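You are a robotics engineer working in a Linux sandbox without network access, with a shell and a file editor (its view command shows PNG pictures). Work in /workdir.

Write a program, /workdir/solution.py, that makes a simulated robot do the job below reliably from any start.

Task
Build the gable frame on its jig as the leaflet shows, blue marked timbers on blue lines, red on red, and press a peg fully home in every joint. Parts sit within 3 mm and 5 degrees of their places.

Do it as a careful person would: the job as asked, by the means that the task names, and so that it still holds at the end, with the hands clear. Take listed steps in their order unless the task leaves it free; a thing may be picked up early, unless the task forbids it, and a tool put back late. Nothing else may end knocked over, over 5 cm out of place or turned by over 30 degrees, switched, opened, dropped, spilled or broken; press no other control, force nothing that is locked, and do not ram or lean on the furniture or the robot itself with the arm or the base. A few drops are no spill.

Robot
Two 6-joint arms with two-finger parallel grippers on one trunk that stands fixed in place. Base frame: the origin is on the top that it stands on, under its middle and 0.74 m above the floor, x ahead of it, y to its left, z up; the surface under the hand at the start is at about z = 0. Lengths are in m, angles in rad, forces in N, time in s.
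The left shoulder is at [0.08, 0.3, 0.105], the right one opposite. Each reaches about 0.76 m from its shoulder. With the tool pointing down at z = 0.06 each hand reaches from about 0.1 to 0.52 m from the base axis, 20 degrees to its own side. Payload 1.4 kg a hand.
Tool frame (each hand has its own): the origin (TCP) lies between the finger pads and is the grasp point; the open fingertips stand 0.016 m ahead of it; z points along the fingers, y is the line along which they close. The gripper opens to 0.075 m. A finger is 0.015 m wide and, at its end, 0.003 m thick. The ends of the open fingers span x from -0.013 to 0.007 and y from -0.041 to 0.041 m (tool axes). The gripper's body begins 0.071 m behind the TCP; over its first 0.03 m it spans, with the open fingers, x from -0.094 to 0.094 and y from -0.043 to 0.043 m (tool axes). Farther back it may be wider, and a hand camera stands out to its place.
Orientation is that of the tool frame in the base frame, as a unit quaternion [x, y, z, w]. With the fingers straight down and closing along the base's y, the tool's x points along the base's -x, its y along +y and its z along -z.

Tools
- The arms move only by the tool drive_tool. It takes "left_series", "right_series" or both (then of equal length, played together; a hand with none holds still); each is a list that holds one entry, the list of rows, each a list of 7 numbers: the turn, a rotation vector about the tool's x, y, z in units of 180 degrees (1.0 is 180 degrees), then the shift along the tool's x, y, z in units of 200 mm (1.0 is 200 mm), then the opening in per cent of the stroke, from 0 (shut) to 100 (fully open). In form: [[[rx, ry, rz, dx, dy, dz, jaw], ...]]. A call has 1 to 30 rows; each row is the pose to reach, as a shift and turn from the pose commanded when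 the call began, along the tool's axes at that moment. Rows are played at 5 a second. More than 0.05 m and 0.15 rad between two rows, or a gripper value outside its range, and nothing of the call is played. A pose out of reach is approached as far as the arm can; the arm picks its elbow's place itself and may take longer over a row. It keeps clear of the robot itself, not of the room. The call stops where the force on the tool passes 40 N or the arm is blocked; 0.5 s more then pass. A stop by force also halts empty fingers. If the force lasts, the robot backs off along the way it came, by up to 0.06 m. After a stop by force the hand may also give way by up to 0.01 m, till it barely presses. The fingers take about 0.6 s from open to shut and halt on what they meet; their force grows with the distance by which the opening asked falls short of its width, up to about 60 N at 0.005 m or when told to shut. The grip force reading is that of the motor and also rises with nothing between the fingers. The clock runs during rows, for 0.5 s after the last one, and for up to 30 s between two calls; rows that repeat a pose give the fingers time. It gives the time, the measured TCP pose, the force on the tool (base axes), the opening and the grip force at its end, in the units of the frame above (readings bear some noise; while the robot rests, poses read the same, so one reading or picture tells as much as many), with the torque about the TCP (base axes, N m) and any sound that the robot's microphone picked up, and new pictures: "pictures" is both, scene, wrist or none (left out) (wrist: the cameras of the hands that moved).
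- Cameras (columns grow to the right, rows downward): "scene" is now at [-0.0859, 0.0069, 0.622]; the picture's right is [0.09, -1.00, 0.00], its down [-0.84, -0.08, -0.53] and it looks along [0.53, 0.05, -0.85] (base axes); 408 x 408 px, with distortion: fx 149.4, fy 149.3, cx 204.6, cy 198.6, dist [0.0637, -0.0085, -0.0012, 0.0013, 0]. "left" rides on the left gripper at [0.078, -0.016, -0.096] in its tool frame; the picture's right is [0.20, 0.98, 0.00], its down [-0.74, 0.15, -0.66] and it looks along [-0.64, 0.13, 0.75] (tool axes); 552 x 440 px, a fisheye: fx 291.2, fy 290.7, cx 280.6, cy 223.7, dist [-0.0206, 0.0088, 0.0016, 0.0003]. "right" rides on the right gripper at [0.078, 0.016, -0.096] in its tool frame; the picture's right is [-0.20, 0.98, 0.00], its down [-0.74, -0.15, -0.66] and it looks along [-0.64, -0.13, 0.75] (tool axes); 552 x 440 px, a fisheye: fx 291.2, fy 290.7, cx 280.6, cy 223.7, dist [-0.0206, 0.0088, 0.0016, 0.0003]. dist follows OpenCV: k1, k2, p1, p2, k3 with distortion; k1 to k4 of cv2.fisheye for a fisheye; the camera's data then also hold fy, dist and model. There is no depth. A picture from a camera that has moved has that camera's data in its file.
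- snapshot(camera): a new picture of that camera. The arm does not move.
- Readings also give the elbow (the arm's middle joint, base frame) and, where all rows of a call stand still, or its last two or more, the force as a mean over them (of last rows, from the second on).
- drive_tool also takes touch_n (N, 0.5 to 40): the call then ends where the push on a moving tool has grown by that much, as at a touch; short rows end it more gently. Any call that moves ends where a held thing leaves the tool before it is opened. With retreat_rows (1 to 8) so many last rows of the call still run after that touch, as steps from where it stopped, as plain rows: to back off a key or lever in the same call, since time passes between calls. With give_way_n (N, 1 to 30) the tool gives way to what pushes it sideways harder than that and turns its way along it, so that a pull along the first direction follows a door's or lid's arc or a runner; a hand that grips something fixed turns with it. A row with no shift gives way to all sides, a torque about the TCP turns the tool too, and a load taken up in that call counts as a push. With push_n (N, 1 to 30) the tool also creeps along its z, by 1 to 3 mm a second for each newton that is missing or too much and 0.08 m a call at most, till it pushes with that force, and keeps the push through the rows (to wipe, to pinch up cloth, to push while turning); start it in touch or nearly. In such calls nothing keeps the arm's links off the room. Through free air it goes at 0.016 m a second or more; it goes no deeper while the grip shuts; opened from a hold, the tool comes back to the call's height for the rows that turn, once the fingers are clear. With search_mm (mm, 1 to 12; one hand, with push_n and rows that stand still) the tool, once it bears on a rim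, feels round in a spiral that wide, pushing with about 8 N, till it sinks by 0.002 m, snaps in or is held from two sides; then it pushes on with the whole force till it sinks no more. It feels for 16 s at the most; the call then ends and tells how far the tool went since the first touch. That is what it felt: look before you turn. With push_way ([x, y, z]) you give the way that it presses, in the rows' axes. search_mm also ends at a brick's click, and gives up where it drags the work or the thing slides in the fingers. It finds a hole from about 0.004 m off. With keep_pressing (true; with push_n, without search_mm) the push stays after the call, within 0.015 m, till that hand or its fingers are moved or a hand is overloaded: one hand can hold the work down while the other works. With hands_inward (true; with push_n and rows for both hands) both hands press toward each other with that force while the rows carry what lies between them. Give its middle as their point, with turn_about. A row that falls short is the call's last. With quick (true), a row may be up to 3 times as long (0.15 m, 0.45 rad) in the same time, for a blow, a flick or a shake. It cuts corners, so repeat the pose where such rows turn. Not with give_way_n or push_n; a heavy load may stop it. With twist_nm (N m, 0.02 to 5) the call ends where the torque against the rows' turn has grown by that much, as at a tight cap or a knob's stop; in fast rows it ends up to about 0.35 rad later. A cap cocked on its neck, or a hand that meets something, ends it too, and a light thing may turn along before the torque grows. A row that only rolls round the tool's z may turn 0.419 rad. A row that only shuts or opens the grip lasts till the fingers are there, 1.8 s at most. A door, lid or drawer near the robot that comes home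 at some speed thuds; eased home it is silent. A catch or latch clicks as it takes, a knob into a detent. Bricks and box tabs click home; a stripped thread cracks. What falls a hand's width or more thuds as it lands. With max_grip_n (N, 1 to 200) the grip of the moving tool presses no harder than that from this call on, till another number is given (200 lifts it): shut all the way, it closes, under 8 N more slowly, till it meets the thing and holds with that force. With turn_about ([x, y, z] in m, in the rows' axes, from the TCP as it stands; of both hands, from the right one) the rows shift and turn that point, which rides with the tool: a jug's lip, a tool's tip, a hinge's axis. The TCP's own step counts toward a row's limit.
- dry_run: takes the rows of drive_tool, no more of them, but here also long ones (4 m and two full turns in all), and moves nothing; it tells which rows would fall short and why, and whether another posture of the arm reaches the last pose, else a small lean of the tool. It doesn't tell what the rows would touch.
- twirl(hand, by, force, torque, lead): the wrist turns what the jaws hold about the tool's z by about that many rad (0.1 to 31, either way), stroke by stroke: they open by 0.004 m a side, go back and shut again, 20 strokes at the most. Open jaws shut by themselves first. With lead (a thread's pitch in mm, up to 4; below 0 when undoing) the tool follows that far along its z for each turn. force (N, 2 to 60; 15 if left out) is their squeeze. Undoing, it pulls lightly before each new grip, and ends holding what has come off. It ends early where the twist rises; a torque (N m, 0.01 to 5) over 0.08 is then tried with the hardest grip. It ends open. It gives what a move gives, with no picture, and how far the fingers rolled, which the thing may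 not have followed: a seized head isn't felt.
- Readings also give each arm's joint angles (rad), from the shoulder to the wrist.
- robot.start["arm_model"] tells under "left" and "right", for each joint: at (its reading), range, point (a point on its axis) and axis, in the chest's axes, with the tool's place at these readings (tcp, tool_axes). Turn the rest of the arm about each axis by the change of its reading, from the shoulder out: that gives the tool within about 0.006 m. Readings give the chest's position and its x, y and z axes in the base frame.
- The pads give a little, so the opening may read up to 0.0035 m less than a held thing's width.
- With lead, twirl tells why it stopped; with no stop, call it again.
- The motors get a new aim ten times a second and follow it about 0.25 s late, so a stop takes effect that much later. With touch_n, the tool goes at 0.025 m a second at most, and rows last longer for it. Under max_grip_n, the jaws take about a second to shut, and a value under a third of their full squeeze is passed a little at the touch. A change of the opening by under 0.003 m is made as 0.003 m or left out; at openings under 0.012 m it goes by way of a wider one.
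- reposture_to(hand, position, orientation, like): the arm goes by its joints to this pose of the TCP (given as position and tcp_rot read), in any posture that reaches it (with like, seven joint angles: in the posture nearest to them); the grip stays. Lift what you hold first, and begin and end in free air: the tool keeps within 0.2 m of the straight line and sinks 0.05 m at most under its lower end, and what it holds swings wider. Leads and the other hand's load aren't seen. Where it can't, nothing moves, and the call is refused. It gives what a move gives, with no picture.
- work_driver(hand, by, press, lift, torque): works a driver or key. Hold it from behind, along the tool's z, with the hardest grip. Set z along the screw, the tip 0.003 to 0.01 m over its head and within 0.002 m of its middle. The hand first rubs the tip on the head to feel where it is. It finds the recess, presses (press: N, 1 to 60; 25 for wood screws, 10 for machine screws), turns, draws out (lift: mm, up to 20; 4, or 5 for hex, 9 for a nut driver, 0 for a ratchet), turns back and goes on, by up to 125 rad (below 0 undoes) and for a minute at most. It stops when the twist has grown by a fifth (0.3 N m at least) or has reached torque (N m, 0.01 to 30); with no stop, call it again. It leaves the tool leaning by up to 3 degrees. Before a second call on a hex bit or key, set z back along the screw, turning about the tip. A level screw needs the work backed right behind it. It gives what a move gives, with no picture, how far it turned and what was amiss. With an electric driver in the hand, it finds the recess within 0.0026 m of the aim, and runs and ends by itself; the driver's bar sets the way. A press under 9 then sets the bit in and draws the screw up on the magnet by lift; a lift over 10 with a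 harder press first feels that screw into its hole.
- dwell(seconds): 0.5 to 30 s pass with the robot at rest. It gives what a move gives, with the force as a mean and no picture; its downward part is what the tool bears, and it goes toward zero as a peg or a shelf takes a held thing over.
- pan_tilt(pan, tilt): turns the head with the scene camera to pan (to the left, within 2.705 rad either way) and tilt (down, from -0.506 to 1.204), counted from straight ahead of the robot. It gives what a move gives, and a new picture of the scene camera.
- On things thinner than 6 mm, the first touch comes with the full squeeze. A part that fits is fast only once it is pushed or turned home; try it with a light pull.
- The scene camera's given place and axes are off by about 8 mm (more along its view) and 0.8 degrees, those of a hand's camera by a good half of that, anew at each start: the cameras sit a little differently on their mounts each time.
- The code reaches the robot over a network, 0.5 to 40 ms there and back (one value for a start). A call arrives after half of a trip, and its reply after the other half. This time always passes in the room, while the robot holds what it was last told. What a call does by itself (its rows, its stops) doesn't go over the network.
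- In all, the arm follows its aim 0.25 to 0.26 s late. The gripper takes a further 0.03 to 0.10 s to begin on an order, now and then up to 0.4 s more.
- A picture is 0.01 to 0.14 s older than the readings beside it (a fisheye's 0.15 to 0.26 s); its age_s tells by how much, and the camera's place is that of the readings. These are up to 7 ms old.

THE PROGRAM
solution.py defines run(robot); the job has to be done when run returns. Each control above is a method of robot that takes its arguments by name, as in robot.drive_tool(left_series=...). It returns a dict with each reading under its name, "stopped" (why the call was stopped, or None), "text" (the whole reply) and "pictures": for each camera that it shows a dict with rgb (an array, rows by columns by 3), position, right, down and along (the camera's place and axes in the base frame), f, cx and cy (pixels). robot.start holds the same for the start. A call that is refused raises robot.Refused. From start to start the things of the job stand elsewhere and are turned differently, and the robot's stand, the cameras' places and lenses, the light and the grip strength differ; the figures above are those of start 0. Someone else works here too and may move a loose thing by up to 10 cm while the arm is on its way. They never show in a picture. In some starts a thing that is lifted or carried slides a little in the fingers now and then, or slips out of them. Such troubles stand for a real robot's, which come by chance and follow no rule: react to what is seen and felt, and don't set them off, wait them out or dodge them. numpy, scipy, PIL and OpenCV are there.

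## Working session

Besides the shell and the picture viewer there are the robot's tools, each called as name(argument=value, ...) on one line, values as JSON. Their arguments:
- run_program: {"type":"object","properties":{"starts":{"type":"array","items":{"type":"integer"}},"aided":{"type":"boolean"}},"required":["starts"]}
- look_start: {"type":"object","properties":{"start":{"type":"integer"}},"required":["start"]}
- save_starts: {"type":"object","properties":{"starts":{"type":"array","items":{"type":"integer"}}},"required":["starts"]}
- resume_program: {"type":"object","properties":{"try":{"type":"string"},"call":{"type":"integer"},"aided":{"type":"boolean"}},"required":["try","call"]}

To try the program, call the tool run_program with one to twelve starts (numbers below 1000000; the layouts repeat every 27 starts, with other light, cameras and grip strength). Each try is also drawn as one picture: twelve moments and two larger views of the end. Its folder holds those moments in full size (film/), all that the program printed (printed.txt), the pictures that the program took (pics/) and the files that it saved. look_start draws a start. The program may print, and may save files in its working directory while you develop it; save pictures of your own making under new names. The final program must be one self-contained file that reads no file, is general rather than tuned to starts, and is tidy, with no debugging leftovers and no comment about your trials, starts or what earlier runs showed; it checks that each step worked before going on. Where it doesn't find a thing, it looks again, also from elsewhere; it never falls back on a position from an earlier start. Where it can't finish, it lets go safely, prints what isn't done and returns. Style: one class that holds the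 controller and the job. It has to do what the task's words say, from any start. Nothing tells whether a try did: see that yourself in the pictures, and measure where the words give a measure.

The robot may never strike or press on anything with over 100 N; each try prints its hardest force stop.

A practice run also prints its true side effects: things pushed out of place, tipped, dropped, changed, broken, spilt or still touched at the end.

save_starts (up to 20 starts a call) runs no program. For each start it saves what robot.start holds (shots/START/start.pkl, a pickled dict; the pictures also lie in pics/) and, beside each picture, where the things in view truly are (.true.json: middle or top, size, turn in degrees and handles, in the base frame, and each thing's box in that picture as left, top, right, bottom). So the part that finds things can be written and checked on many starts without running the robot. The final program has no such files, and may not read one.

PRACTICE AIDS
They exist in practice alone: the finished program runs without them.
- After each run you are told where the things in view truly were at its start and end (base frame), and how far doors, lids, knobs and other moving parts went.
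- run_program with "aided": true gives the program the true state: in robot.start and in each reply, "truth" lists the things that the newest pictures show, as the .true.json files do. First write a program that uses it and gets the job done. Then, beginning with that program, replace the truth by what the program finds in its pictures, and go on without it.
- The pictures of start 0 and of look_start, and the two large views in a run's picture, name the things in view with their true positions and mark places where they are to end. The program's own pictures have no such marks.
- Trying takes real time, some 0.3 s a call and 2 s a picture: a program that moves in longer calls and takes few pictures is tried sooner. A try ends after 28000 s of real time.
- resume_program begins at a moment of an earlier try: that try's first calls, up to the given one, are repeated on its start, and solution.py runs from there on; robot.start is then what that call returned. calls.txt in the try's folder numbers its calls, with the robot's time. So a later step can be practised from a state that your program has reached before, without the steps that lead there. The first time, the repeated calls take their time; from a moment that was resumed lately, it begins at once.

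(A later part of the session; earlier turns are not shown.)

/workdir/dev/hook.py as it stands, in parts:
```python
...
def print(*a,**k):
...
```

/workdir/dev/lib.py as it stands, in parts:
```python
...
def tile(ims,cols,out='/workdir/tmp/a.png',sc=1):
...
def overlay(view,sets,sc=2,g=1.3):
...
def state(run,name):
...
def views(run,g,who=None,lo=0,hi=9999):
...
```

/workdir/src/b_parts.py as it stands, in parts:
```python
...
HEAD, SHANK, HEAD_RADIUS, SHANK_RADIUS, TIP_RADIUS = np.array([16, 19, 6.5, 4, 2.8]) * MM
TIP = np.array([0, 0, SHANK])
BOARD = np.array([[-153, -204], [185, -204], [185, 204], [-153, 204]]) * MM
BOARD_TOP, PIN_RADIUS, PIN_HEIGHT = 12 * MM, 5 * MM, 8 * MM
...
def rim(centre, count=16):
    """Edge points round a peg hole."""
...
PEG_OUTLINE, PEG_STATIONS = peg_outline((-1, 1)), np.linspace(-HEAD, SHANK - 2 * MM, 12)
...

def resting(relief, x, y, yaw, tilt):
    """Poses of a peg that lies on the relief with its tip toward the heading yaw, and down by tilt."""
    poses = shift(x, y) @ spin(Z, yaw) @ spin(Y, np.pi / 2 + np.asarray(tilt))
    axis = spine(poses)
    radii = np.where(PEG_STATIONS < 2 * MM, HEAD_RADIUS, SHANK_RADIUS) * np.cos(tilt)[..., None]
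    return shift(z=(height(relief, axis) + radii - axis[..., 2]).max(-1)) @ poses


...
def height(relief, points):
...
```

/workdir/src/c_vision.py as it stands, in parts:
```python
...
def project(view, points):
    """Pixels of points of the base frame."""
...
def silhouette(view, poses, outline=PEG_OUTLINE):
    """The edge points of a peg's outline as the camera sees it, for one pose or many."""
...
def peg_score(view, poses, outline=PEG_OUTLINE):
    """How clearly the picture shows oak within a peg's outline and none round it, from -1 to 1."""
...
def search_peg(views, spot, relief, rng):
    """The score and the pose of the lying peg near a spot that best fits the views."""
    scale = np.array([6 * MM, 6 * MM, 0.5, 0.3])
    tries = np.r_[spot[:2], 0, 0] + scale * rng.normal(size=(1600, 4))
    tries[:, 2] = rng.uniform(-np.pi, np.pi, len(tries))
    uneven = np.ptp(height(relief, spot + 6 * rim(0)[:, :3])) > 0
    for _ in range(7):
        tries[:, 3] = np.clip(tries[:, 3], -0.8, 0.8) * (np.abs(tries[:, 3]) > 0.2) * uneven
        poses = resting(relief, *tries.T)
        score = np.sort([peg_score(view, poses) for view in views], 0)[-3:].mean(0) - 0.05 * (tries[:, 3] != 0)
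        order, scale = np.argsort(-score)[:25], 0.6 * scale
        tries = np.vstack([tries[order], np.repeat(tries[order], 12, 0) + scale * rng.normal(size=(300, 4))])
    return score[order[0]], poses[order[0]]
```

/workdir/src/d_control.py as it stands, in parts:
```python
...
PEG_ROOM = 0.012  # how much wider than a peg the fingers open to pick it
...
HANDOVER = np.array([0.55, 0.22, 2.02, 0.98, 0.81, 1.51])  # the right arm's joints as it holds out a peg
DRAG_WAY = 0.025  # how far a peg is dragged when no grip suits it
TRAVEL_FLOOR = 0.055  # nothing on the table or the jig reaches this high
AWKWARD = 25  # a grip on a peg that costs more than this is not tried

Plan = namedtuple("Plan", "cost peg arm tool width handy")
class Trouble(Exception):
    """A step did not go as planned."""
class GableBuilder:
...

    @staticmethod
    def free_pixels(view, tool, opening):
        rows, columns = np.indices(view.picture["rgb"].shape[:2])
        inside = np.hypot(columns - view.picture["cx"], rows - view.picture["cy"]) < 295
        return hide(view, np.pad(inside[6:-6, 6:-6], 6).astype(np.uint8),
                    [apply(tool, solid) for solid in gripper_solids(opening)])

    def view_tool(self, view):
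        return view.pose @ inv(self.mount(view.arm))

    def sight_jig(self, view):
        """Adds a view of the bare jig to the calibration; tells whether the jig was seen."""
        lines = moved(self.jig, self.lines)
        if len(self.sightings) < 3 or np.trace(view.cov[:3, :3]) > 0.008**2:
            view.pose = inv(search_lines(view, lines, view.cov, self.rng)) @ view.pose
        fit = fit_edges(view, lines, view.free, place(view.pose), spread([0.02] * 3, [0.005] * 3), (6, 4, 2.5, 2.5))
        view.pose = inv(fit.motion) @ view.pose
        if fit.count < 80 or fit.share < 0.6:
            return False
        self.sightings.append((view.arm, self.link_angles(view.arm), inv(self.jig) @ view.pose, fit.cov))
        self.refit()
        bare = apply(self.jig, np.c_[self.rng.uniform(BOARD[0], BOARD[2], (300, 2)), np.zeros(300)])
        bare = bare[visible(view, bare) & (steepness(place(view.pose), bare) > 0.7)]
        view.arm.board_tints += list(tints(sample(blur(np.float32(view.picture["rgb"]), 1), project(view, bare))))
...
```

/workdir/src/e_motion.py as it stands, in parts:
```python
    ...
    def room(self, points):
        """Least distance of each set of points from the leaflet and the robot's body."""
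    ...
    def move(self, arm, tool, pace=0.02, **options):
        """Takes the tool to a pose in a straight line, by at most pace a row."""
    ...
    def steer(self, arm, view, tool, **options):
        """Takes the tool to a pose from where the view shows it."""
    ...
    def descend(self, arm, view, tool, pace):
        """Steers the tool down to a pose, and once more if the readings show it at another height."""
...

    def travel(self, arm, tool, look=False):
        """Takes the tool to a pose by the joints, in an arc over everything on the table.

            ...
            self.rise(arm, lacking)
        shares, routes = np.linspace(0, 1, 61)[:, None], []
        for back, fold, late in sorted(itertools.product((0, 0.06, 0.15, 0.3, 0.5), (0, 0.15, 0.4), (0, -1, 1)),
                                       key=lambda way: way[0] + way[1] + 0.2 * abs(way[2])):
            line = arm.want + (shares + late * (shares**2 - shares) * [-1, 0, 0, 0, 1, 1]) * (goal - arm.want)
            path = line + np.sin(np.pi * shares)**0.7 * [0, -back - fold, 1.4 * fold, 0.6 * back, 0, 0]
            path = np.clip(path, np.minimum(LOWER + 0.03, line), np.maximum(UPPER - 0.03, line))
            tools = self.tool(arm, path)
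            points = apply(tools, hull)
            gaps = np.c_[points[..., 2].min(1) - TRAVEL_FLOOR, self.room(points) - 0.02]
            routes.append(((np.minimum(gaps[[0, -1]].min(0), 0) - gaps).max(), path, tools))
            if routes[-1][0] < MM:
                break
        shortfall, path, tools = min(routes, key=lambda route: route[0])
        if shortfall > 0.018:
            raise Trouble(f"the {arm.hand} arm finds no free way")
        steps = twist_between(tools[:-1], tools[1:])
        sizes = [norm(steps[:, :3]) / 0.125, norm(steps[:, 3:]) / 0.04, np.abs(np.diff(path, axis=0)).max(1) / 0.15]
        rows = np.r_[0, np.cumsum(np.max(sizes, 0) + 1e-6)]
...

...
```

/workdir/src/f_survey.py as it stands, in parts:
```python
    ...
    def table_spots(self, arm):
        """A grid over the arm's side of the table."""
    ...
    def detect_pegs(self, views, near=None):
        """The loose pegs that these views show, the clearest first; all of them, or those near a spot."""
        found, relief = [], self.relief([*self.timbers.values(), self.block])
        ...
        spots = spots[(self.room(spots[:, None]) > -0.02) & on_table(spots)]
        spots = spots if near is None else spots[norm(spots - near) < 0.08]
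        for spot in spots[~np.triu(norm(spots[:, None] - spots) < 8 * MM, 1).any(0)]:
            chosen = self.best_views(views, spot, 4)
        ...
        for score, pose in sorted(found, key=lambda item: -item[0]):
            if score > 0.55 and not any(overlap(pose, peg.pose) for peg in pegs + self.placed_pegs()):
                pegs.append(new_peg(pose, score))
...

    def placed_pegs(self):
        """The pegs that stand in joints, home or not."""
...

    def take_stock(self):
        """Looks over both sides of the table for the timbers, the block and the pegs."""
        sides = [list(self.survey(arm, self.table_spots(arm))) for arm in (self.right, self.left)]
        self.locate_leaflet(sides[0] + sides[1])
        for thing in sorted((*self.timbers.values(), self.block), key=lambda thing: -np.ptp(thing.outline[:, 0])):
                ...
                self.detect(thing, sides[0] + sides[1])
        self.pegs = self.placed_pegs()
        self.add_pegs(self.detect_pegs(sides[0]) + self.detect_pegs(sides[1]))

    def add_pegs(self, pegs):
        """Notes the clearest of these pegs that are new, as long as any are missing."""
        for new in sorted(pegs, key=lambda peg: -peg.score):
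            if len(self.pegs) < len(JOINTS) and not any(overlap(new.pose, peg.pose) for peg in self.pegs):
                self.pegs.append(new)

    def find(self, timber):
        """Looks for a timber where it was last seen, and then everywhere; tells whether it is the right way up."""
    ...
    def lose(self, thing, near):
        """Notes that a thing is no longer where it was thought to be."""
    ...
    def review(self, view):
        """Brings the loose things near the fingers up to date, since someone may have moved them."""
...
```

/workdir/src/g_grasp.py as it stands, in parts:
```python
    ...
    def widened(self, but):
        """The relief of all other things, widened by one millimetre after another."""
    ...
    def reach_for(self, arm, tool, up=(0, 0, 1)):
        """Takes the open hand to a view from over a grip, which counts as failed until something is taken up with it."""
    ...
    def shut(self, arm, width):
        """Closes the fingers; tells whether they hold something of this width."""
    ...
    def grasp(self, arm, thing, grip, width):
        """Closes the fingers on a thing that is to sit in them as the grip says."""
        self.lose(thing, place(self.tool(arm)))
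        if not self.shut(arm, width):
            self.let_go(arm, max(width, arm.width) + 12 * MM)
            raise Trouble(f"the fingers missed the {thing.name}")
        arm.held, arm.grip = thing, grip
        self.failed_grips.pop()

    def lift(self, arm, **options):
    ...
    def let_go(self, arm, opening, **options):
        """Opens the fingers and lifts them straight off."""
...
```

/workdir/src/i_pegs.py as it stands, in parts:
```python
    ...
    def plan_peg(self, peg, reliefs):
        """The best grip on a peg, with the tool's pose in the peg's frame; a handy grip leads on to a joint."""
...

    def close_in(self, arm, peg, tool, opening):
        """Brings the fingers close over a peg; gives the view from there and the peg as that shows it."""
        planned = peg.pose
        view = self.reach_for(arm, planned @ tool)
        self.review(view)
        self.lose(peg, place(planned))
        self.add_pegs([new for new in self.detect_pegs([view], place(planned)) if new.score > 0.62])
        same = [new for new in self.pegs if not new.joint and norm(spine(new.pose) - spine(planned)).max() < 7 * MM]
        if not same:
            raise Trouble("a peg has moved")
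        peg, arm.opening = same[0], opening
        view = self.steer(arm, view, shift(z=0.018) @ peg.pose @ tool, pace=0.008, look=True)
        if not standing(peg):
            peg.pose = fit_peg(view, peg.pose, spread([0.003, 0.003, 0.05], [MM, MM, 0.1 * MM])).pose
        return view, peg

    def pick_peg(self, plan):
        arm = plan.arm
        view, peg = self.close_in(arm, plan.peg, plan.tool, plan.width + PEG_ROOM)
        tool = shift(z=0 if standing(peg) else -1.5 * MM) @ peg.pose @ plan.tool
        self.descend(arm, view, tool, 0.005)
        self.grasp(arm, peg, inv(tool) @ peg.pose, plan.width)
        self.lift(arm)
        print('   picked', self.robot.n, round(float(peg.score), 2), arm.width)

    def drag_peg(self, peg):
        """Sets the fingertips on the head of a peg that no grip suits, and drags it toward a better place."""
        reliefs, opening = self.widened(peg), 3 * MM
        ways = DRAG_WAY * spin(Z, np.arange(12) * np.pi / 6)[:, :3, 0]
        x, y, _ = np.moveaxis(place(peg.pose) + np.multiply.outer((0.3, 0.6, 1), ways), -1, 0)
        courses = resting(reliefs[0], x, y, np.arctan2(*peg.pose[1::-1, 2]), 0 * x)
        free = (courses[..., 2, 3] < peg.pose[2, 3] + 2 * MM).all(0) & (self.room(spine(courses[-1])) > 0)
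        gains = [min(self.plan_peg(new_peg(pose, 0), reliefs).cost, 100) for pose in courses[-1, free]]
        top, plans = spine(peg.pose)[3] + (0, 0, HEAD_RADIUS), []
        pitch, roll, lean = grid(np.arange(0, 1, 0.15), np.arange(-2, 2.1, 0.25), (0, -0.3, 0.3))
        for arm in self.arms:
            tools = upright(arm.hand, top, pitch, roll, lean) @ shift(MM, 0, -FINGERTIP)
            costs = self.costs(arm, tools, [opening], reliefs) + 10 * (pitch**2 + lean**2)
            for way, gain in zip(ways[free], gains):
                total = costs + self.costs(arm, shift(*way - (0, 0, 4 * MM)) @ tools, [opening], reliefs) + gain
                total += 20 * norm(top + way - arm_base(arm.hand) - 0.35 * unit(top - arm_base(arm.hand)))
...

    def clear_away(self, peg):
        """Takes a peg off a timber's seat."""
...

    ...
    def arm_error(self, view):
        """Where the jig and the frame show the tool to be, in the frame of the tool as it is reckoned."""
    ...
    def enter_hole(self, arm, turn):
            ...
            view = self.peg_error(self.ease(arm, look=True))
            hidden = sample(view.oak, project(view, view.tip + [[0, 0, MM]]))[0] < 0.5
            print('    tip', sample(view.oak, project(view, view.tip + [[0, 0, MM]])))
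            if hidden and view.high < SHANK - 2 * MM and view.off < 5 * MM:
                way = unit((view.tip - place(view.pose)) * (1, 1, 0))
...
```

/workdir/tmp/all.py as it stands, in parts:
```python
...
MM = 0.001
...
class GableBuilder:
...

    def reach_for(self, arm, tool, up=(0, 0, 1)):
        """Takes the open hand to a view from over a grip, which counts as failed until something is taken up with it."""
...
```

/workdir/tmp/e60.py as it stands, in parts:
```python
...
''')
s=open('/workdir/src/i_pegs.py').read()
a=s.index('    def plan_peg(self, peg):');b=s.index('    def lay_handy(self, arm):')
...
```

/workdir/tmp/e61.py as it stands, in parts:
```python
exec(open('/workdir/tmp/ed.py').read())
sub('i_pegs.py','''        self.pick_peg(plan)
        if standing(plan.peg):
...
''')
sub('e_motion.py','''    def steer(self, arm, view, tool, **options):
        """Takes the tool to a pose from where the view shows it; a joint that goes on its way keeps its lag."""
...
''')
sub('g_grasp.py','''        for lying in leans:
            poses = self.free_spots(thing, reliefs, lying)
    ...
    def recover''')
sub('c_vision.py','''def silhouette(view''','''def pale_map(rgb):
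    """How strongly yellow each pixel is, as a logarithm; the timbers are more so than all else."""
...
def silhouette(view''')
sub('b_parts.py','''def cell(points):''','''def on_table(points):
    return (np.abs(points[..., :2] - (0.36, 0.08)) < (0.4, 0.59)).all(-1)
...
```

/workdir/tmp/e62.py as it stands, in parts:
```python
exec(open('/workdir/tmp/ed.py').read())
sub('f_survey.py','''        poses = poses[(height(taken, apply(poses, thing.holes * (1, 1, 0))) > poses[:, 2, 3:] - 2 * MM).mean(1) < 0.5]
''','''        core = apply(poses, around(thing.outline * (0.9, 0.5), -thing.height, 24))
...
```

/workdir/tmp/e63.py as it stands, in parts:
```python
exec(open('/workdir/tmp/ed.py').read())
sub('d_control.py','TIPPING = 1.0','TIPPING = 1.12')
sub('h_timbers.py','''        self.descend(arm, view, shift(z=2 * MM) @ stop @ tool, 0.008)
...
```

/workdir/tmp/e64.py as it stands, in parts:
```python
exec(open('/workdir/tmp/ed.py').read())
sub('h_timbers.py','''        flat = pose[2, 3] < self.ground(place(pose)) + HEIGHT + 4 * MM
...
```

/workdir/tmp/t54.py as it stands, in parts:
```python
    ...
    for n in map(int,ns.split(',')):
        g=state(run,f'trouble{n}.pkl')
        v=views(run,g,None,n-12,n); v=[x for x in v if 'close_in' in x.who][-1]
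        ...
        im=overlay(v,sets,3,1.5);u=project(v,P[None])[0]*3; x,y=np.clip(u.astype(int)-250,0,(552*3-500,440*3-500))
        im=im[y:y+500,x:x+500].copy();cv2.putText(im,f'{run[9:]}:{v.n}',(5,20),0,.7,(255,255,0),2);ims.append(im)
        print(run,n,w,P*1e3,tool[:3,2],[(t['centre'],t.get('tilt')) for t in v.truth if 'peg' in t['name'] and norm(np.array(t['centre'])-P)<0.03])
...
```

```bash
cd /workdir; cat tmp/ed.py; cat > tmp/t58.py <<'E'
exec(open('/workdir/dev/lib.py').read())
for f in sorted(glob.glob('runs/008_start*/survey.pkl')+glob.glob('runs/036_start*/survey.pkl')):
    g=state(f.split('/')[1],'survey.pkl')
    on=[p for p in g.pegs if g.ground(spine(p.pose)).max()>0]
    print(f[5:-11],len(g.pegs),[(int(min(g.seat_gap(t,spine(p.pose)) for t in g.timbers.values())*1e3),(place(inv(g.jig)@p.pose)[:2]*1e3).round().tolist(),round(float(p.score),2)) for p in on])
g=state('036_start2','t7.pkl'); tools,costs,handy=g.peg_grips(2*SHANK_RADIUS)
meeting = forward("right", HANDOVER) @ shift(7 * MM, 0, 10 * MM) @ spin(Y, -np.pi / 2)
seen=set()
for t,h in zip(tools,handy):
    grip=inv(t); across = unit(np.cross(grip[:3, 2], [0, 0, 1])); grip[:3, :2] = np.c_[np.cross(across, grip[:3, 2]), across]
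    k=(tuple(grip[:3,2].round(2)),bool(h))
    if k not in seen: seen.add(k); print(k[0][0],k[0][2],k[1],slack(g.joints(g.right,meeting@inv(grip))).round(2), end=' | ')
E
python3 tmp/t58.py
```

```text
def sub(f,a,b):
    f='/workdir/'+(f if '/' in f else 'src/'+f); s=open(f).read(); assert s.count(a)==1,(f,s.count(a),a); open(f,'w').write(s.replace(a,b))
008_start0 11 []
008_start11 13 []
008_start12 15 [(56, [-113.0, 184.0], 0.53), (55, [153.0, 109.0], 0.52), (15, [168.0, 35.0], 0.5), (39, [-153.0, 172.0], 0.48)]
008_start13 13 [(91, [114.0, -212.0], 0.73)]
008_start2 12 []
008_start3 13 [(66, [176.0, 96.0], 0.47), (27, [-75.0, 182.0], 0.46)]
008_start4 12 []
008_start5 11 []
008_start6 12 [(73, [91.0, -208.0], 0.8)]
008_start7 18 [(7, [-23.0, -215.0], 0.8), (30, [44.0, -212.0], 0.7), (30, [169.0, -58.0], 0.52), (38, [-102.0, 165.0], 0.52), (28, [-141.0, 160.0], 0.51), (45, [169.0, 76.0], 0.49), (55, [157.0, -105.0], 0.46), (80, [169.0, 130.0], 0.46), (59, [169.0, 99.0], 0.45)]
008_start8 16 [(38, [170.0, 70.0], 0.64), (16, [163.0, 43.0], 0.58), (46, [-110.0, 186.0], 0.58), (35, [-129.0, 164.0], 0.48), (64, [169.0, 105.0], 0.45)]
036_start11 11 []
036_start13 11 [(94, [115.0, -213.0], 0.89)]
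036_start14 11 []
036_start2 11 []
036_start3 11 []
036_start7 11 [(31, [45.0, -213.0], 0.87), (7, [-22.0, -215.0], 0.83)]
-0.83 0.56 False 0.29 | -0.9 0.43 False 0.36 | -0.96 0.3 False 0.43 | -0.99 0.15 True 0.49 | -0.99 0.15 False 0.48 | -1.0 0.0 True 0.52 | -0.99 -0.15 True 0.53 | -0.96 -0.3 True 0.43 | -0.9 -0.43 True 0.29 | -0.83 -0.56 True 0.17 | 0.83 -0.56 True -0.08 | 0.9 -0.43 True 0.26 | 0.96 -0.3 True 0.4 | 0.99 -0.15 False 0.49 | 1.0 0.0 False 0.49 | 0.99 0.15 False 0.46 | 0.96 0.3 False 0.42 | 0.9 0.43 False 0.38 | 0.83 0.56 False 0.32 | 0.83 0.56 True 0.58 | 
```

```bash
cd /workdir; cat > tmp/e1.py <<'E'
exec(open('/workdir/tmp/ed.py').read())
# A. resting poses
sub('b_parts.py','''def resting(relief, x, y, yaw, tilt):
    """Poses of a peg that lies on the relief with its tip toward the heading yaw, and down by tilt."""
    poses = shift(x, y) @ spin(Z, yaw) @ spin(Y, np.pi / 2 + np.asarray(tilt))
    axis = spine(poses)
    radii = np.where(PEG_STATIONS < 2 * MM, HEAD_RADIUS, SHANK_RADIUS) * np.cos(tilt)[..., None]
    return shift(z=(height(relief, axis) + radii - axis[..., 2]).max(-1)) @ poses
''','''def resting(relief, x, y, yaw):
    """Poses in which pegs come to rest on the relief, with their tips toward the heading yaw."""
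    tilts = np.linspace(-0.9, 0.9, 25)
    poses = shift(x, y) @ spin(Z, yaw)
    axes = apply(poses[..., None, :, :], spine(spin(Y, np.pi / 2 + tilts)))
    radii = np.outer(np.cos(tilts), np.where(PEG_STATIONS < MM, HEAD_RADIUS, SHANK_RADIUS))
    lifts = (height(relief, axes) + radii - axes[..., 2]).max(-1)
    lowest = (lifts + PEG_BALANCE * np.sin(tilts)).argmin(-1)
    return shift(z=np.take_along_axis(lifts, lowest[..., None], -1)[..., 0]) @ poses @ spin(Y, np.pi / 2 + tilts[lowest])
''')
sub('b_parts.py','''TIP = np.array([0, 0, SHANK])
''','''TIP, PEG_BALANCE = np.array([0, 0, SHANK]), 2.6 * MM  # a peg's weight lies this far within its head
''')
sub('c_vision.py','''    scale = np.array([6 * MM, 6 * MM, 0.5, 0.3])
    tries = np.r_[spot[:2], 0, 0] + scale * rng.normal(size=(1600, 4))
    tries[:, 2] = rng.uniform(-np.pi, np.pi, len(tries))
    uneven = np.ptp(height(relief, spot + 6 * rim(0)[:, :3])) > 0
    for _ in range(7):
        tries[:, 3] = np.clip(tries[:, 3], -0.8, 0.8) * (np.abs(tries[:, 3]) > 0.2) * uneven
        poses = resting(relief, *tries.T)
        score = np.sort([peg_score(view, poses) for view in views], 0)[-3:].mean(0) - 0.05 * (tries[:, 3] != 0)
        order, scale = np.argsort(-score)[:25], 0.6 * scale
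        tries = np.vstack([tries[order], np.repeat(tries[order], 12, 0) + scale * rng.normal(size=(300, 4))])
''','''    scale = np.array([6 * MM, 6 * MM, 0.5])
    tries = np.c_[spot[:2] + scale[:2] * rng.normal(size=(1600, 2)), rng.uniform(-np.pi, np.pi, 1600)]
    for _ in range(7):
        poses = resting(relief, *tries.T)
        score = np.sort([peg_score(view, poses) for view in views], 0)[-3:].mean(0) - 0.2 * np.abs(poses[:, 2, 2])**2
        order, scale = np.argsort(-score)[:25], 0.6 * scale
        tries = np.vstack([tries[order], np.repeat(tries[order], 12, 0) + scale * rng.normal(size=(300, 3))])
''')
E
python3 tmp/e1.py; cat > tmp/t59.py <<'E'
exec(open('/workdir/dev/lib.py').read())
run='036_start7'; ims=[]
for n,P in [(360,(424,-131)),(429,(424,-131)),(582,(424,-131)),(587,(424,-131)),(592,(424,-131)),(596,(424,-131)),(601,(424,-131)),(649,(424,-131)),(605,(268,-131)),(701,(268,-131)),(705,(268,-131)),(641,(310,-263))]:
    g=state(run,f'trouble{n}.pkl'); v=[x for x in views(run,g,None,n-12,n) if 'reach_for' in x.who][-1]; P=np.r_[P,10]/1e3
    t=time.time(); pegs=g.detect_pegs([v],P); t=time.time()-t
    print(n,round(t,2),[(round(float(p.score),2),(place(p.pose)*1e3).round(0),round(float(p.pose[2,2]),2)) for p in pegs])
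    im=overlay(v,[(silhouette(v,p.pose),(0,255,255)) for p in pegs],3,1.5);u=project(v,P[None])[0]*3; x,y=np.clip(u.astype(int)-200,0,(552*3-400,440*3-400))
    im=im[y:y+400,x:x+400].copy();cv2.putText(im,f'{run[9:]}:{v.n}',(5,20),0,.7,(255,255,0),2);ims.append(im)
tile(ims,4)
E
python3 tmp/t59.py
```

```text
360 0.87 [(0.97, array([ 502., -141.,    7.]), 0.0), (0.93, array([ 425., -130.,   12.]), 0.3), (0.71, array([411., -60.,  19.]), 0.0)]
429 0.62 [(0.57, array([ 359., -113.,   28.]), 0.73)]
582 0.32 [(0.85, array([ 425., -133.,   11.]), 0.3)]
587 0.49 [(0.88, array([ 424., -130.,   12.]), 0.3)]
592 0.53 [(0.91, array([ 425., -130.,   12.]), 0.37)]
596 0.86 []
601 1.04 [(0.94, array([ 426., -131.,   12.]), 0.3)]
649 0.51 [(0.91, array([ 425., -130.,   12.]), 0.37)]
605 0.79 [(0.97, array([ 238., -161.,    7.]), 0.0), (0.93, array([ 267., -132.,    7.]), 0.0)]
701 0.31 [(0.86, array([ 267., -131.,    7.]), 0.0)]
705 0.58 [(0.91, array([ 268., -132.,    7.]), 0.0)]
641 0.32 []
```

View /workdir/tmp/a.png

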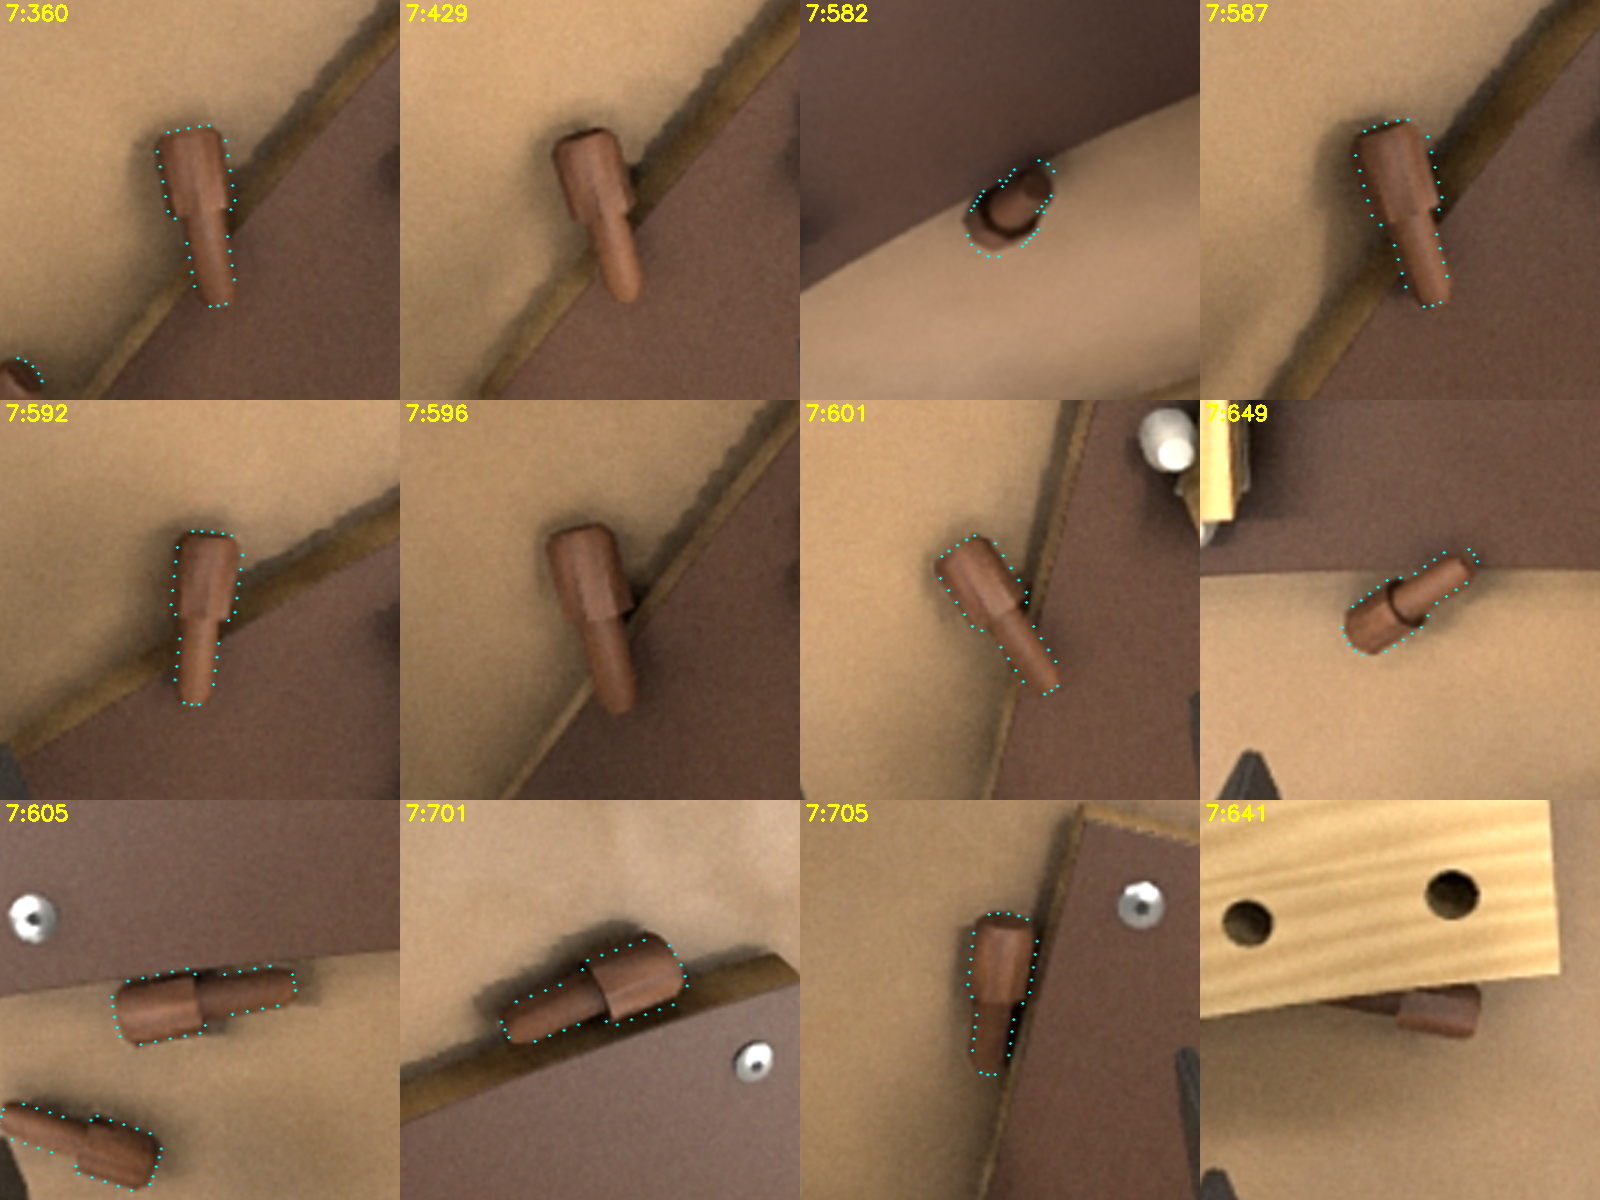

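```bash
cd /workdir; cat > tmp/e2.py <<'E'
exec(open('/workdir/tmp/ed.py').read())
sub('c_vision.py','''    scale = np.array([6 * MM, 6 * MM, 0.5])
    tries = np.c_[spot[:2] + scale[:2] * rng.normal(size=(1600, 2)), rng.uniform(-np.pi, np.pi, 1600)]
''','''    scale, yaws = np.array([5 * MM, 5 * MM, 0.4]), rng.uniform(-np.pi, np.pi, 2000)
    origins = spot - spin(Z, yaws)[:, :3, 0] * rng.uniform(-HEAD / 2, SHANK, (len(yaws), 1))
    tries = np.c_[origins[:, :2], yaws] + 0.6 * scale * rng.normal(size=(len(yaws), 3))
''')
sub('f_survey.py','''        spots = spots if near is None else spots[norm(spots - near) < 0.08]
''','''        spots = spots if near is None else np.vstack([near, spots[norm(spots - near) < 0.08]])
''')
E
python3 tmp/e2.py; python3 tmp/t59.py; cat > tmp/t60.py <<'E'
exec(open('/workdir/dev/lib.py').read())
for run in sys.argv[1:]:
    g=state(run,'survey.pkl'); old=g.pegs; g.pegs=[]
    V=views(run,g,'take_stock',0,130); t=time.time()
    pegs=g.detect_pegs([v for v in V if v.hand=='right'])+g.detect_pegs([v for v in V if v.hand=='left'])
    keep=[]
    for p in sorted(pegs,key=lambda p:-p.score):
        if not any(overlap(p.pose,q.pose) for q in keep): keep.append(p)
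    print(run,len(V),round(time.time()-t),[f"{p.score:.2f}"+('' if any(norm(spine(p.pose)-spine(q.pose)).max()<5*MM for q in old) else str((place(p.pose)*1e3).round().astype(int))) for p in keep])
E
python3 tmp/t60.py 036_start{2,3,7} & python3 tmp/t60.py 036_start{11,13,14}; wait
```

```text
360 1.55 [(0.97, array([ 502., -141.,    7.]), 0.0), (0.93, array([ 425., -130.,   12.]), 0.3), (0.7, array([411., -60.,  19.]), 0.0)]
429 1.17 [(0.94, array([ 425., -130.,   12.]), 0.37)]
582 0.48 [(0.85, array([ 425., -133.,   11.]), 0.3)]
587 0.71 [(0.88, array([ 425., -130.,   12.]), 0.3)]
592 0.76 [(0.91, array([ 425., -130.,   12.]), 0.37), (0.63, array([ 362., -111.,   28.]), 0.73)]
596 0.92 [(0.93, array([ 426., -130.,   12.]), 0.3)]
601 1.06 [(0.94, array([ 426., -131.,   12.]), 0.3)]
649 0.51 [(0.91, array([ 425., -130.,   12.]), 0.37)]
605 0.9 [(0.97, array([ 239., -161.,    7.]), 0.0), (0.93, array([ 267., -132.,    7.]), 0.0)]
701 0.63 [(0.86, array([ 267., -131.,    7.]), 0.0)]
705 1.04 [(0.91, array([ 268., -132.,    7.]), 0.0)]
641 0.47 []
036_start11 24 54 ['1.00', '0.97', '0.93', '0.92', '0.91', '0.87', '0.86', '0.86', '0.80', '0.80', '0.67']
036_start13 24 36 ['0.97', '0.94', '0.92', '0.92', '0.91', '0.91', '0.88', '0.86', '0.86', '0.84', '0.77']
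036_start14 24 50 ['1.00', '0.93', '0.90', '0.88', '0.86', '0.86', '0.85', '0.84', '0.83', '0.81', '0.75']
036_start2 24 47 ['0.97', '0.93', '0.91', '0.90', '0.89', '0.88', '0.88', '0.85', '0.84', '0.83', '0.82']
036_start3 24 59 ['0.92', '0.91', '0.89', '0.88', '0.88', '0.87', '0.87', '0.84', '0.83', '0.79', '0.68']
036_start7 24 41 ['0.95', '0.94', '0.93', '0.91', '0.91', '0.90', '0.87', '0.86', '0.83', '0.80', '0.79']
```

```bash
cd /workdir; cat > tmp/e3.py <<'E'
exec(open('/workdir/tmp/ed.py').read())
# constants
sub('d_control.py','''DRAG_WAY = 0.025  # how far a peg is dragged when no grip suits it
''','''MEETING = forward("right", HANDOVER) @ shift(7 * MM, 0, 10 * MM) @ spin(Y, -np.pi / 2)  # that peg's pose
DRAG_WAY, DRAG_OPENING = 0.025, 0.008  # how far a peg is dragged when no grip suits it, and with what opening
''')
sub('d_control.py','''AWKWARD = 25  # a grip on a peg that costs more than this is not tried
''','''AWKWARD = 16  # a grip on a peg that costs more than this is not tried
CLEARLY, FAINTLY = 0.75, 0.6  # scores from which a peg is taken to be there, and to be worth a closer look
''')
# travel
sub('e_motion.py','''        shares, routes = np.linspace(0, 1, 61)[:, None], []
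        for back, fold, late in sorted(itertools.product((0, 0.06, 0.15, 0.3, 0.5), (0, 0.15, 0.4), (0, -1, 1)),
                                       key=lambda way: way[0] + way[1] + 0.2 * abs(way[2])):
            line = arm.want + (shares + late * (shares**2 - shares) * [-1, 0, 0, 0, 1, 1]) * (goal - arm.want)
            path = line + np.sin(np.pi * shares)**0.7 * [0, -back - fold, 1.4 * fold, 0.6 * back, 0, 0]
            path = np.clip(path, np.minimum(LOWER + 0.03, line), np.maximum(UPPER - 0.03, line))
            tools = self.tool(arm, path)
            points = apply(tools, hull)
            gaps = np.c_[points[..., 2].min(1) - TRAVEL_FLOOR, self.room(points) - 0.02]
            routes.append(((np.minimum(gaps[[0, -1]].min(0), 0) - gaps).max(), path, tools))
            if routes[-1][0] < MM:
                break
        shortfall, path, tools = min(routes, key=lambda route: route[0])
        if shortfall > 0.018:
            raise Trouble(f"the {arm.hand} arm finds no free way")
        steps = twist_between(tools[:-1], tools[1:])
''','''        path = self.route(arm, goal, hull)
        tools = self.tool(arm, path)
        steps = twist_between(tools[:-1], tools[1:])
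''')
sub('e_motion.py','''    def travel(self, arm, tool, look=False):
''','''    def route(self, arm, goal, hull):
        """A path of the joints that keeps the hull clear: the flattest arc that will do, or else some detour."""
        arcs = sorted(itertools.product((0, 0.06, 0.15, 0.3, 0.5), (0, 0.15, 0.4), (0, -1, 1)),
                      key=lambda arc: arc[0] + arc[1] + 0.2 * abs(arc[2]))
        arcs = [([0, -back - fold, 1.4 * fold, 0.6 * back, 0, 0], late) for back, fold, late in arcs]
        detours = zip(self.rng.normal(size=(400, 6)) * np.linspace(0.15, 0.5, 400)[:, None], itertools.cycle((0, -1, 1)))
        shares, routes = np.linspace(0, 1, 61)[:, None], []
        for ways, allowed in ((arcs, 0.012), (detours, 0.018)):
            for bow, late in ways:
                line = arm.want + (shares + late * (shares**2 - shares) * [-1, 0, 0, 0, 1, 1]) * (goal - arm.want)
                path = line + np.sin(np.pi * shares)**0.7 * bow
                path = np.clip(path, np.minimum(LOWER + 0.03, line), np.maximum(UPPER - 0.03, line))
                points = apply(self.tool(arm, path), hull)
                gaps = np.c_[points[..., 2].min(1) - TRAVEL_FLOOR, self.room(points) - 0.02]
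                routes.append(((np.minimum(gaps[[0, -1]].min(0), 0) - gaps).max(), path))
                if routes[-1][0] < MM:
                    break
            shortfall, path = min(routes, key=lambda route: route[0])
            if shortfall < allowed:
                return path
            print('    detour', self.robot.n, shortfall)
        raise Trouble(f"the {arm.hand} arm finds no free way")

    def travel(self, arm, tool, look=False):
''')
# stock of pegs
sub('f_survey.py','''        self.pegs = self.placed_pegs()
        self.add_pegs(self.detect_pegs(sides[0]) + self.detect_pegs(sides[1]))

    def add_pegs(self, pegs):
        """Notes the clearest of these pegs that are new, as long as any are missing."""
        for new in sorted(pegs, key=lambda peg: -peg.score):
            if len(self.pegs) < len(JOINTS) and not any(overlap(new.pose, peg.pose) for peg in self.pegs):
                self.pegs.append(new)
''','''        self.pegs = self.placed_pegs()
        self.add_pegs(self.detect_pegs(sides[0]) + self.detect_pegs(sides[1]))

    def add_pegs(self, pegs):
        """Notes those of these pegs that are new; the faint ones only as long as any are missing."""
        for new in sorted(pegs, key=lambda peg: -peg.score):
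            wanted = new.score > CLEARLY or len(self.pegs) < len(JOINTS)
            if wanted and not any(overlap(new.pose, peg.pose) for peg in self.pegs):
                self.pegs.append(new)
''')
sub('f_survey.py','''    def take_stock(self):
        """Looks over both sides of the table for the timbers, the block and the pegs."""
        sides = [list(self.survey(arm, self.table_spots(arm))) for arm in (self.right, self.left)]
''','''    def take_stock(self, passes=1):
        """Looks over both sides of the table, so many times, for the timbers, the block and the pegs."""
        sides = [list(self.survey(arm, self.table_spots(arm), 12 * passes, passes)) for arm in (self.right, self.left)]
''')
sub('f_survey.py','''            if score > 0.55 and not any(''','''            if score > FAINTLY and not any(''')
sub('f_survey.py','''        """The loose pegs that these views show, the clearest first; all of them, or those near a spot."""''','''        """The loose pegs that these views show, the clearest first; all of them, or those round a spot."""''')
# grasp
sub('g_grasp.py','''        self.lose(thing, place(self.tool(arm)))
        if not self.shut(arm, width):
            self.let_go(arm, max(width, arm.width) + 12 * MM)
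            raise Trouble(f"the fingers missed the {thing.name}")
        arm.held, arm.grip = thing, grip
''','''        if not self.shut(arm, width):
            self.let_go(arm, max(width, arm.width) + 12 * MM)
            raise Trouble(f"the fingers missed the {thing.name}")
        self.lose(thing, place(self.tool(arm)))
        arm.held, arm.grip = thing, grip
''')
s=open('/workdir/src/i_pegs.py').read()
a=s.index('    @staticmethod\n    def peg_grips'); b=s.index('    @staticmethod\n    def head_grip')
s=s[:a]+'''    @staticmethod
    def peg_grips(width):
        """Tool poses in a lying peg's frame for its shank, its head or its ends, what speaks against each,
        and which of them let the right hand pass it to the left one."""
        ends, shank = width == HEAD + SHANK, width == 2 * SHANK_RADIUS
        turn, tilt, lean, skew, aside, clear = grid(
            (0, np.pi), np.linspace(-0.6, 0.6, 9), [0] if ends else (0, -0.2, 0.2),
            [0] if shank else np.linspace(-0.3, 0.3, 7 if ends else 3), np.arange(-4, 5, 2) * MM if ends else [0],
            [0.5 * MM] if ends else (0.5 * MM, 3 * MM))
        tools = (spin(Y, np.pi / 2) @ spin(Z, turn + skew + ends * np.pi / 2) @ spin(X, lean) @ spin(Y, tilt)
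                 @ shift(MM + aside, 0, -FINGERTIP))
        points = apply(tools, finger_points([width + PEG_ROOM]))
        depth = HEAD_RADIUS - clear - points[..., 0].max(1)
        beside, above = (np.where(points[..., 0] + depth[:, None] > -reach, points[..., 2], 1).min(1)
                         for reach in (HEAD_RADIUS + MM, 24 * MM))
        tools = shift(depth, 0, 3.5 * MM - beside if shank else (SHANK * ends - HEAD) / 2) @ tools
        off_centre = np.abs(aside) + np.abs(skew) * width / 2
        costs = ((6 * MM - depth) / (3 * MM))**2 + 2 * ends + (off_centre / (3 * MM))**2
        handy = shank & (beside - above < 2.6 * MM) & (slack(inverse("right", MEETING @ tools)) > 0.1)
        keep = ((lean == 0) | (clear < MM)) & (off_centre < 6.5 * MM)
        return tools[keep], costs[keep], handy[keep]

'''+s[b:]
a=s.index('    def close_in'); b=s.index('    def clear_away')
s=s[:a]+'''    def close_in(self, arm, peg, tool, opening):
        """Brings the fingers close over a peg; gives the view from there and the peg as that shows it."""
        planned = peg.pose
        view = self.reach_for(arm, planned @ tool)
        self.review(view)
        self.lose(peg, place(planned))
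        seen = self.detect_pegs([view], place(planned))
        same = [new for new in seen if norm(spine(new.pose) - spine(planned)).max() < 7 * MM]
        self.add_pegs([new for new in seen if new.score > CLEARLY])
        if not same:
            raise Trouble("a peg has moved")
        peg, arm.opening = same[0], opening
        view = self.steer(arm, view, shift(z=0.018) @ peg.pose @ tool, pace=0.008, look=True)
        if not standing(peg):
            peg.pose = fit_peg(view, peg.pose, spread([0.003, 0.003, 0.05], [MM, MM, 0.1 * MM])).pose
        return view, peg

    def pick_peg(self, plan):
        arm = plan.arm
        view, peg = self.close_in(arm, plan.peg, plan.tool, plan.width + PEG_ROOM)
        tool = shift(z=0 if standing(peg) else -1.5 * MM) @ peg.pose @ plan.tool
        self.descend(arm, view, tool, 0.005)
        self.grasp(arm, peg, inv(tool) @ peg.pose, plan.width)
        self.lift(arm)
        print('   picked', self.robot.n, round(float(peg.score), 2), arm.width)

    def plan_drag(self, peg):
        """The arm, the tool's pose in the peg's frame and the way to drag a peg to where a grip suits it."""
        reliefs, plans = self.widened(peg), []
        ways = DRAG_WAY * spin(Z, np.arange(12) * np.pi / 6)[:, :3, 0]
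        x, y, _ = np.moveaxis(place(peg.pose) + np.multiply.outer((0.3, 0.6, 1), ways), -1, 0)
        courses = resting(reliefs[0], x, y, np.arctan2(*peg.pose[1::-1, 2]))
        free = (courses[..., 2, 3] < peg.pose[2, 3] + 2 * MM).all(0) & (self.room(spine(courses[-1])) > 0)
        gains = [min(self.plan_peg(new_peg(pose, 1), reliefs).cost, 100) for pose in courses[-1, free]]
        turn, tilt, lean = grid(np.arange(8) * np.pi / 4, np.linspace(-0.9, 0.9, 13), np.linspace(-0.6, 0.6, 7))
        tools = spin(Y, np.pi / 2) @ spin(Z, turn) @ spin(X, lean) @ spin(Y, tilt) @ shift(MM, 0, -FINGERTIP)
        tools = shift(-HEAD_RADIUS + 0.5 * MM, 0, -HEAD / 3) @ tools
        for arm, (way, gain) in itertools.product(self.arms, zip(ways[free], gains)):
            costs = sum(self.costs(arm, shift(*step) @ peg.pose @ tools, [DRAG_OPENING], reliefs) for step in (0 * way, way))
            costs += gain + 6 * np.sin(turn)**2 + 10 * tilt**2 + 30 * lean**2
            costs += 100 * abs(norm((place(peg.pose) + way - arm_base(arm.hand))[:2]) - 0.35)
            plans.append((costs.min(), arm, tools[costs.argmin()], way))
        cost, *plan = min(plans, key=lambda plan: plan[0], default=[np.inf])
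        print('drag', self.robot.n, cost, plan[2:], plan and plan[1][:3, 2], np.round(gains, 1))
        if np.isinf(cost):
            self.lose(peg, place(peg.pose))
            raise Trouble("a peg is out of the fingers' reach")
        return plan

    def drag_peg(self, peg):
        """Sets the fingertips on the head of a peg that no grip suits, and drags it toward a better place."""
        arm, tool, way = self.plan_drag(peg)
        view, peg = self.close_in(arm, peg, tool, DRAG_OPENING)
        start = peg.pose
        self.steer(arm, view, shift(z=-5 * MM) @ start @ tool, pace=0.005)
        self.lose(peg, place(start))
        self.move(arm, shift(*way) @ self.tool(arm, arm.want), pace=0.004)
        arm.opening = 0.06
        self.add_pegs(self.detect_pegs([self.lift(arm, look=True)], place(start) + way))

'''+s[b:]
open('/workdir/src/i_pegs.py','w').write(s)
sub('i_pegs.py','''        meeting = forward("right", HANDOVER) @ shift(7 * MM, 0, 10 * MM) @ spin(Y, -np.pi / 2)
        right_error = self.arm_error(self.travel(right, meeting @ inv(right.grip), look=True))''','''        right_error = self.arm_error(self.travel(right, MEETING @ inv(right.grip), look=True))''')
sub('i_pegs.py','''            hidden = sample(view.oak, project(view, view.tip + [[0, 0, MM]]))[0] < 0.5
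            print('    tip', sample(view.oak, project(view, view.tip + [[0, 0, MM]])))
''','''            hidden = sample(view.oak, project(view, view.tip + np.outer((1, 2, 3), [0, 0, MM]))).max() < 0.5
            print('    tip', sample(view.oak, project(view, view.tip + np.outer((1, 2, 3), [0, 0, MM]))))
''')
E
python3 tmp/e3.py; grep -n "hidden" src/i_pegs.py
```

```text
223:            hidden = sample(view.oak, project(view, view.tip + np.outer((1, 2, 3), [0, 0, MM]))).max() < 0.5
225:            if hidden and view.high < SHANK - 2 * MM and view.off < 5 * MM:
```

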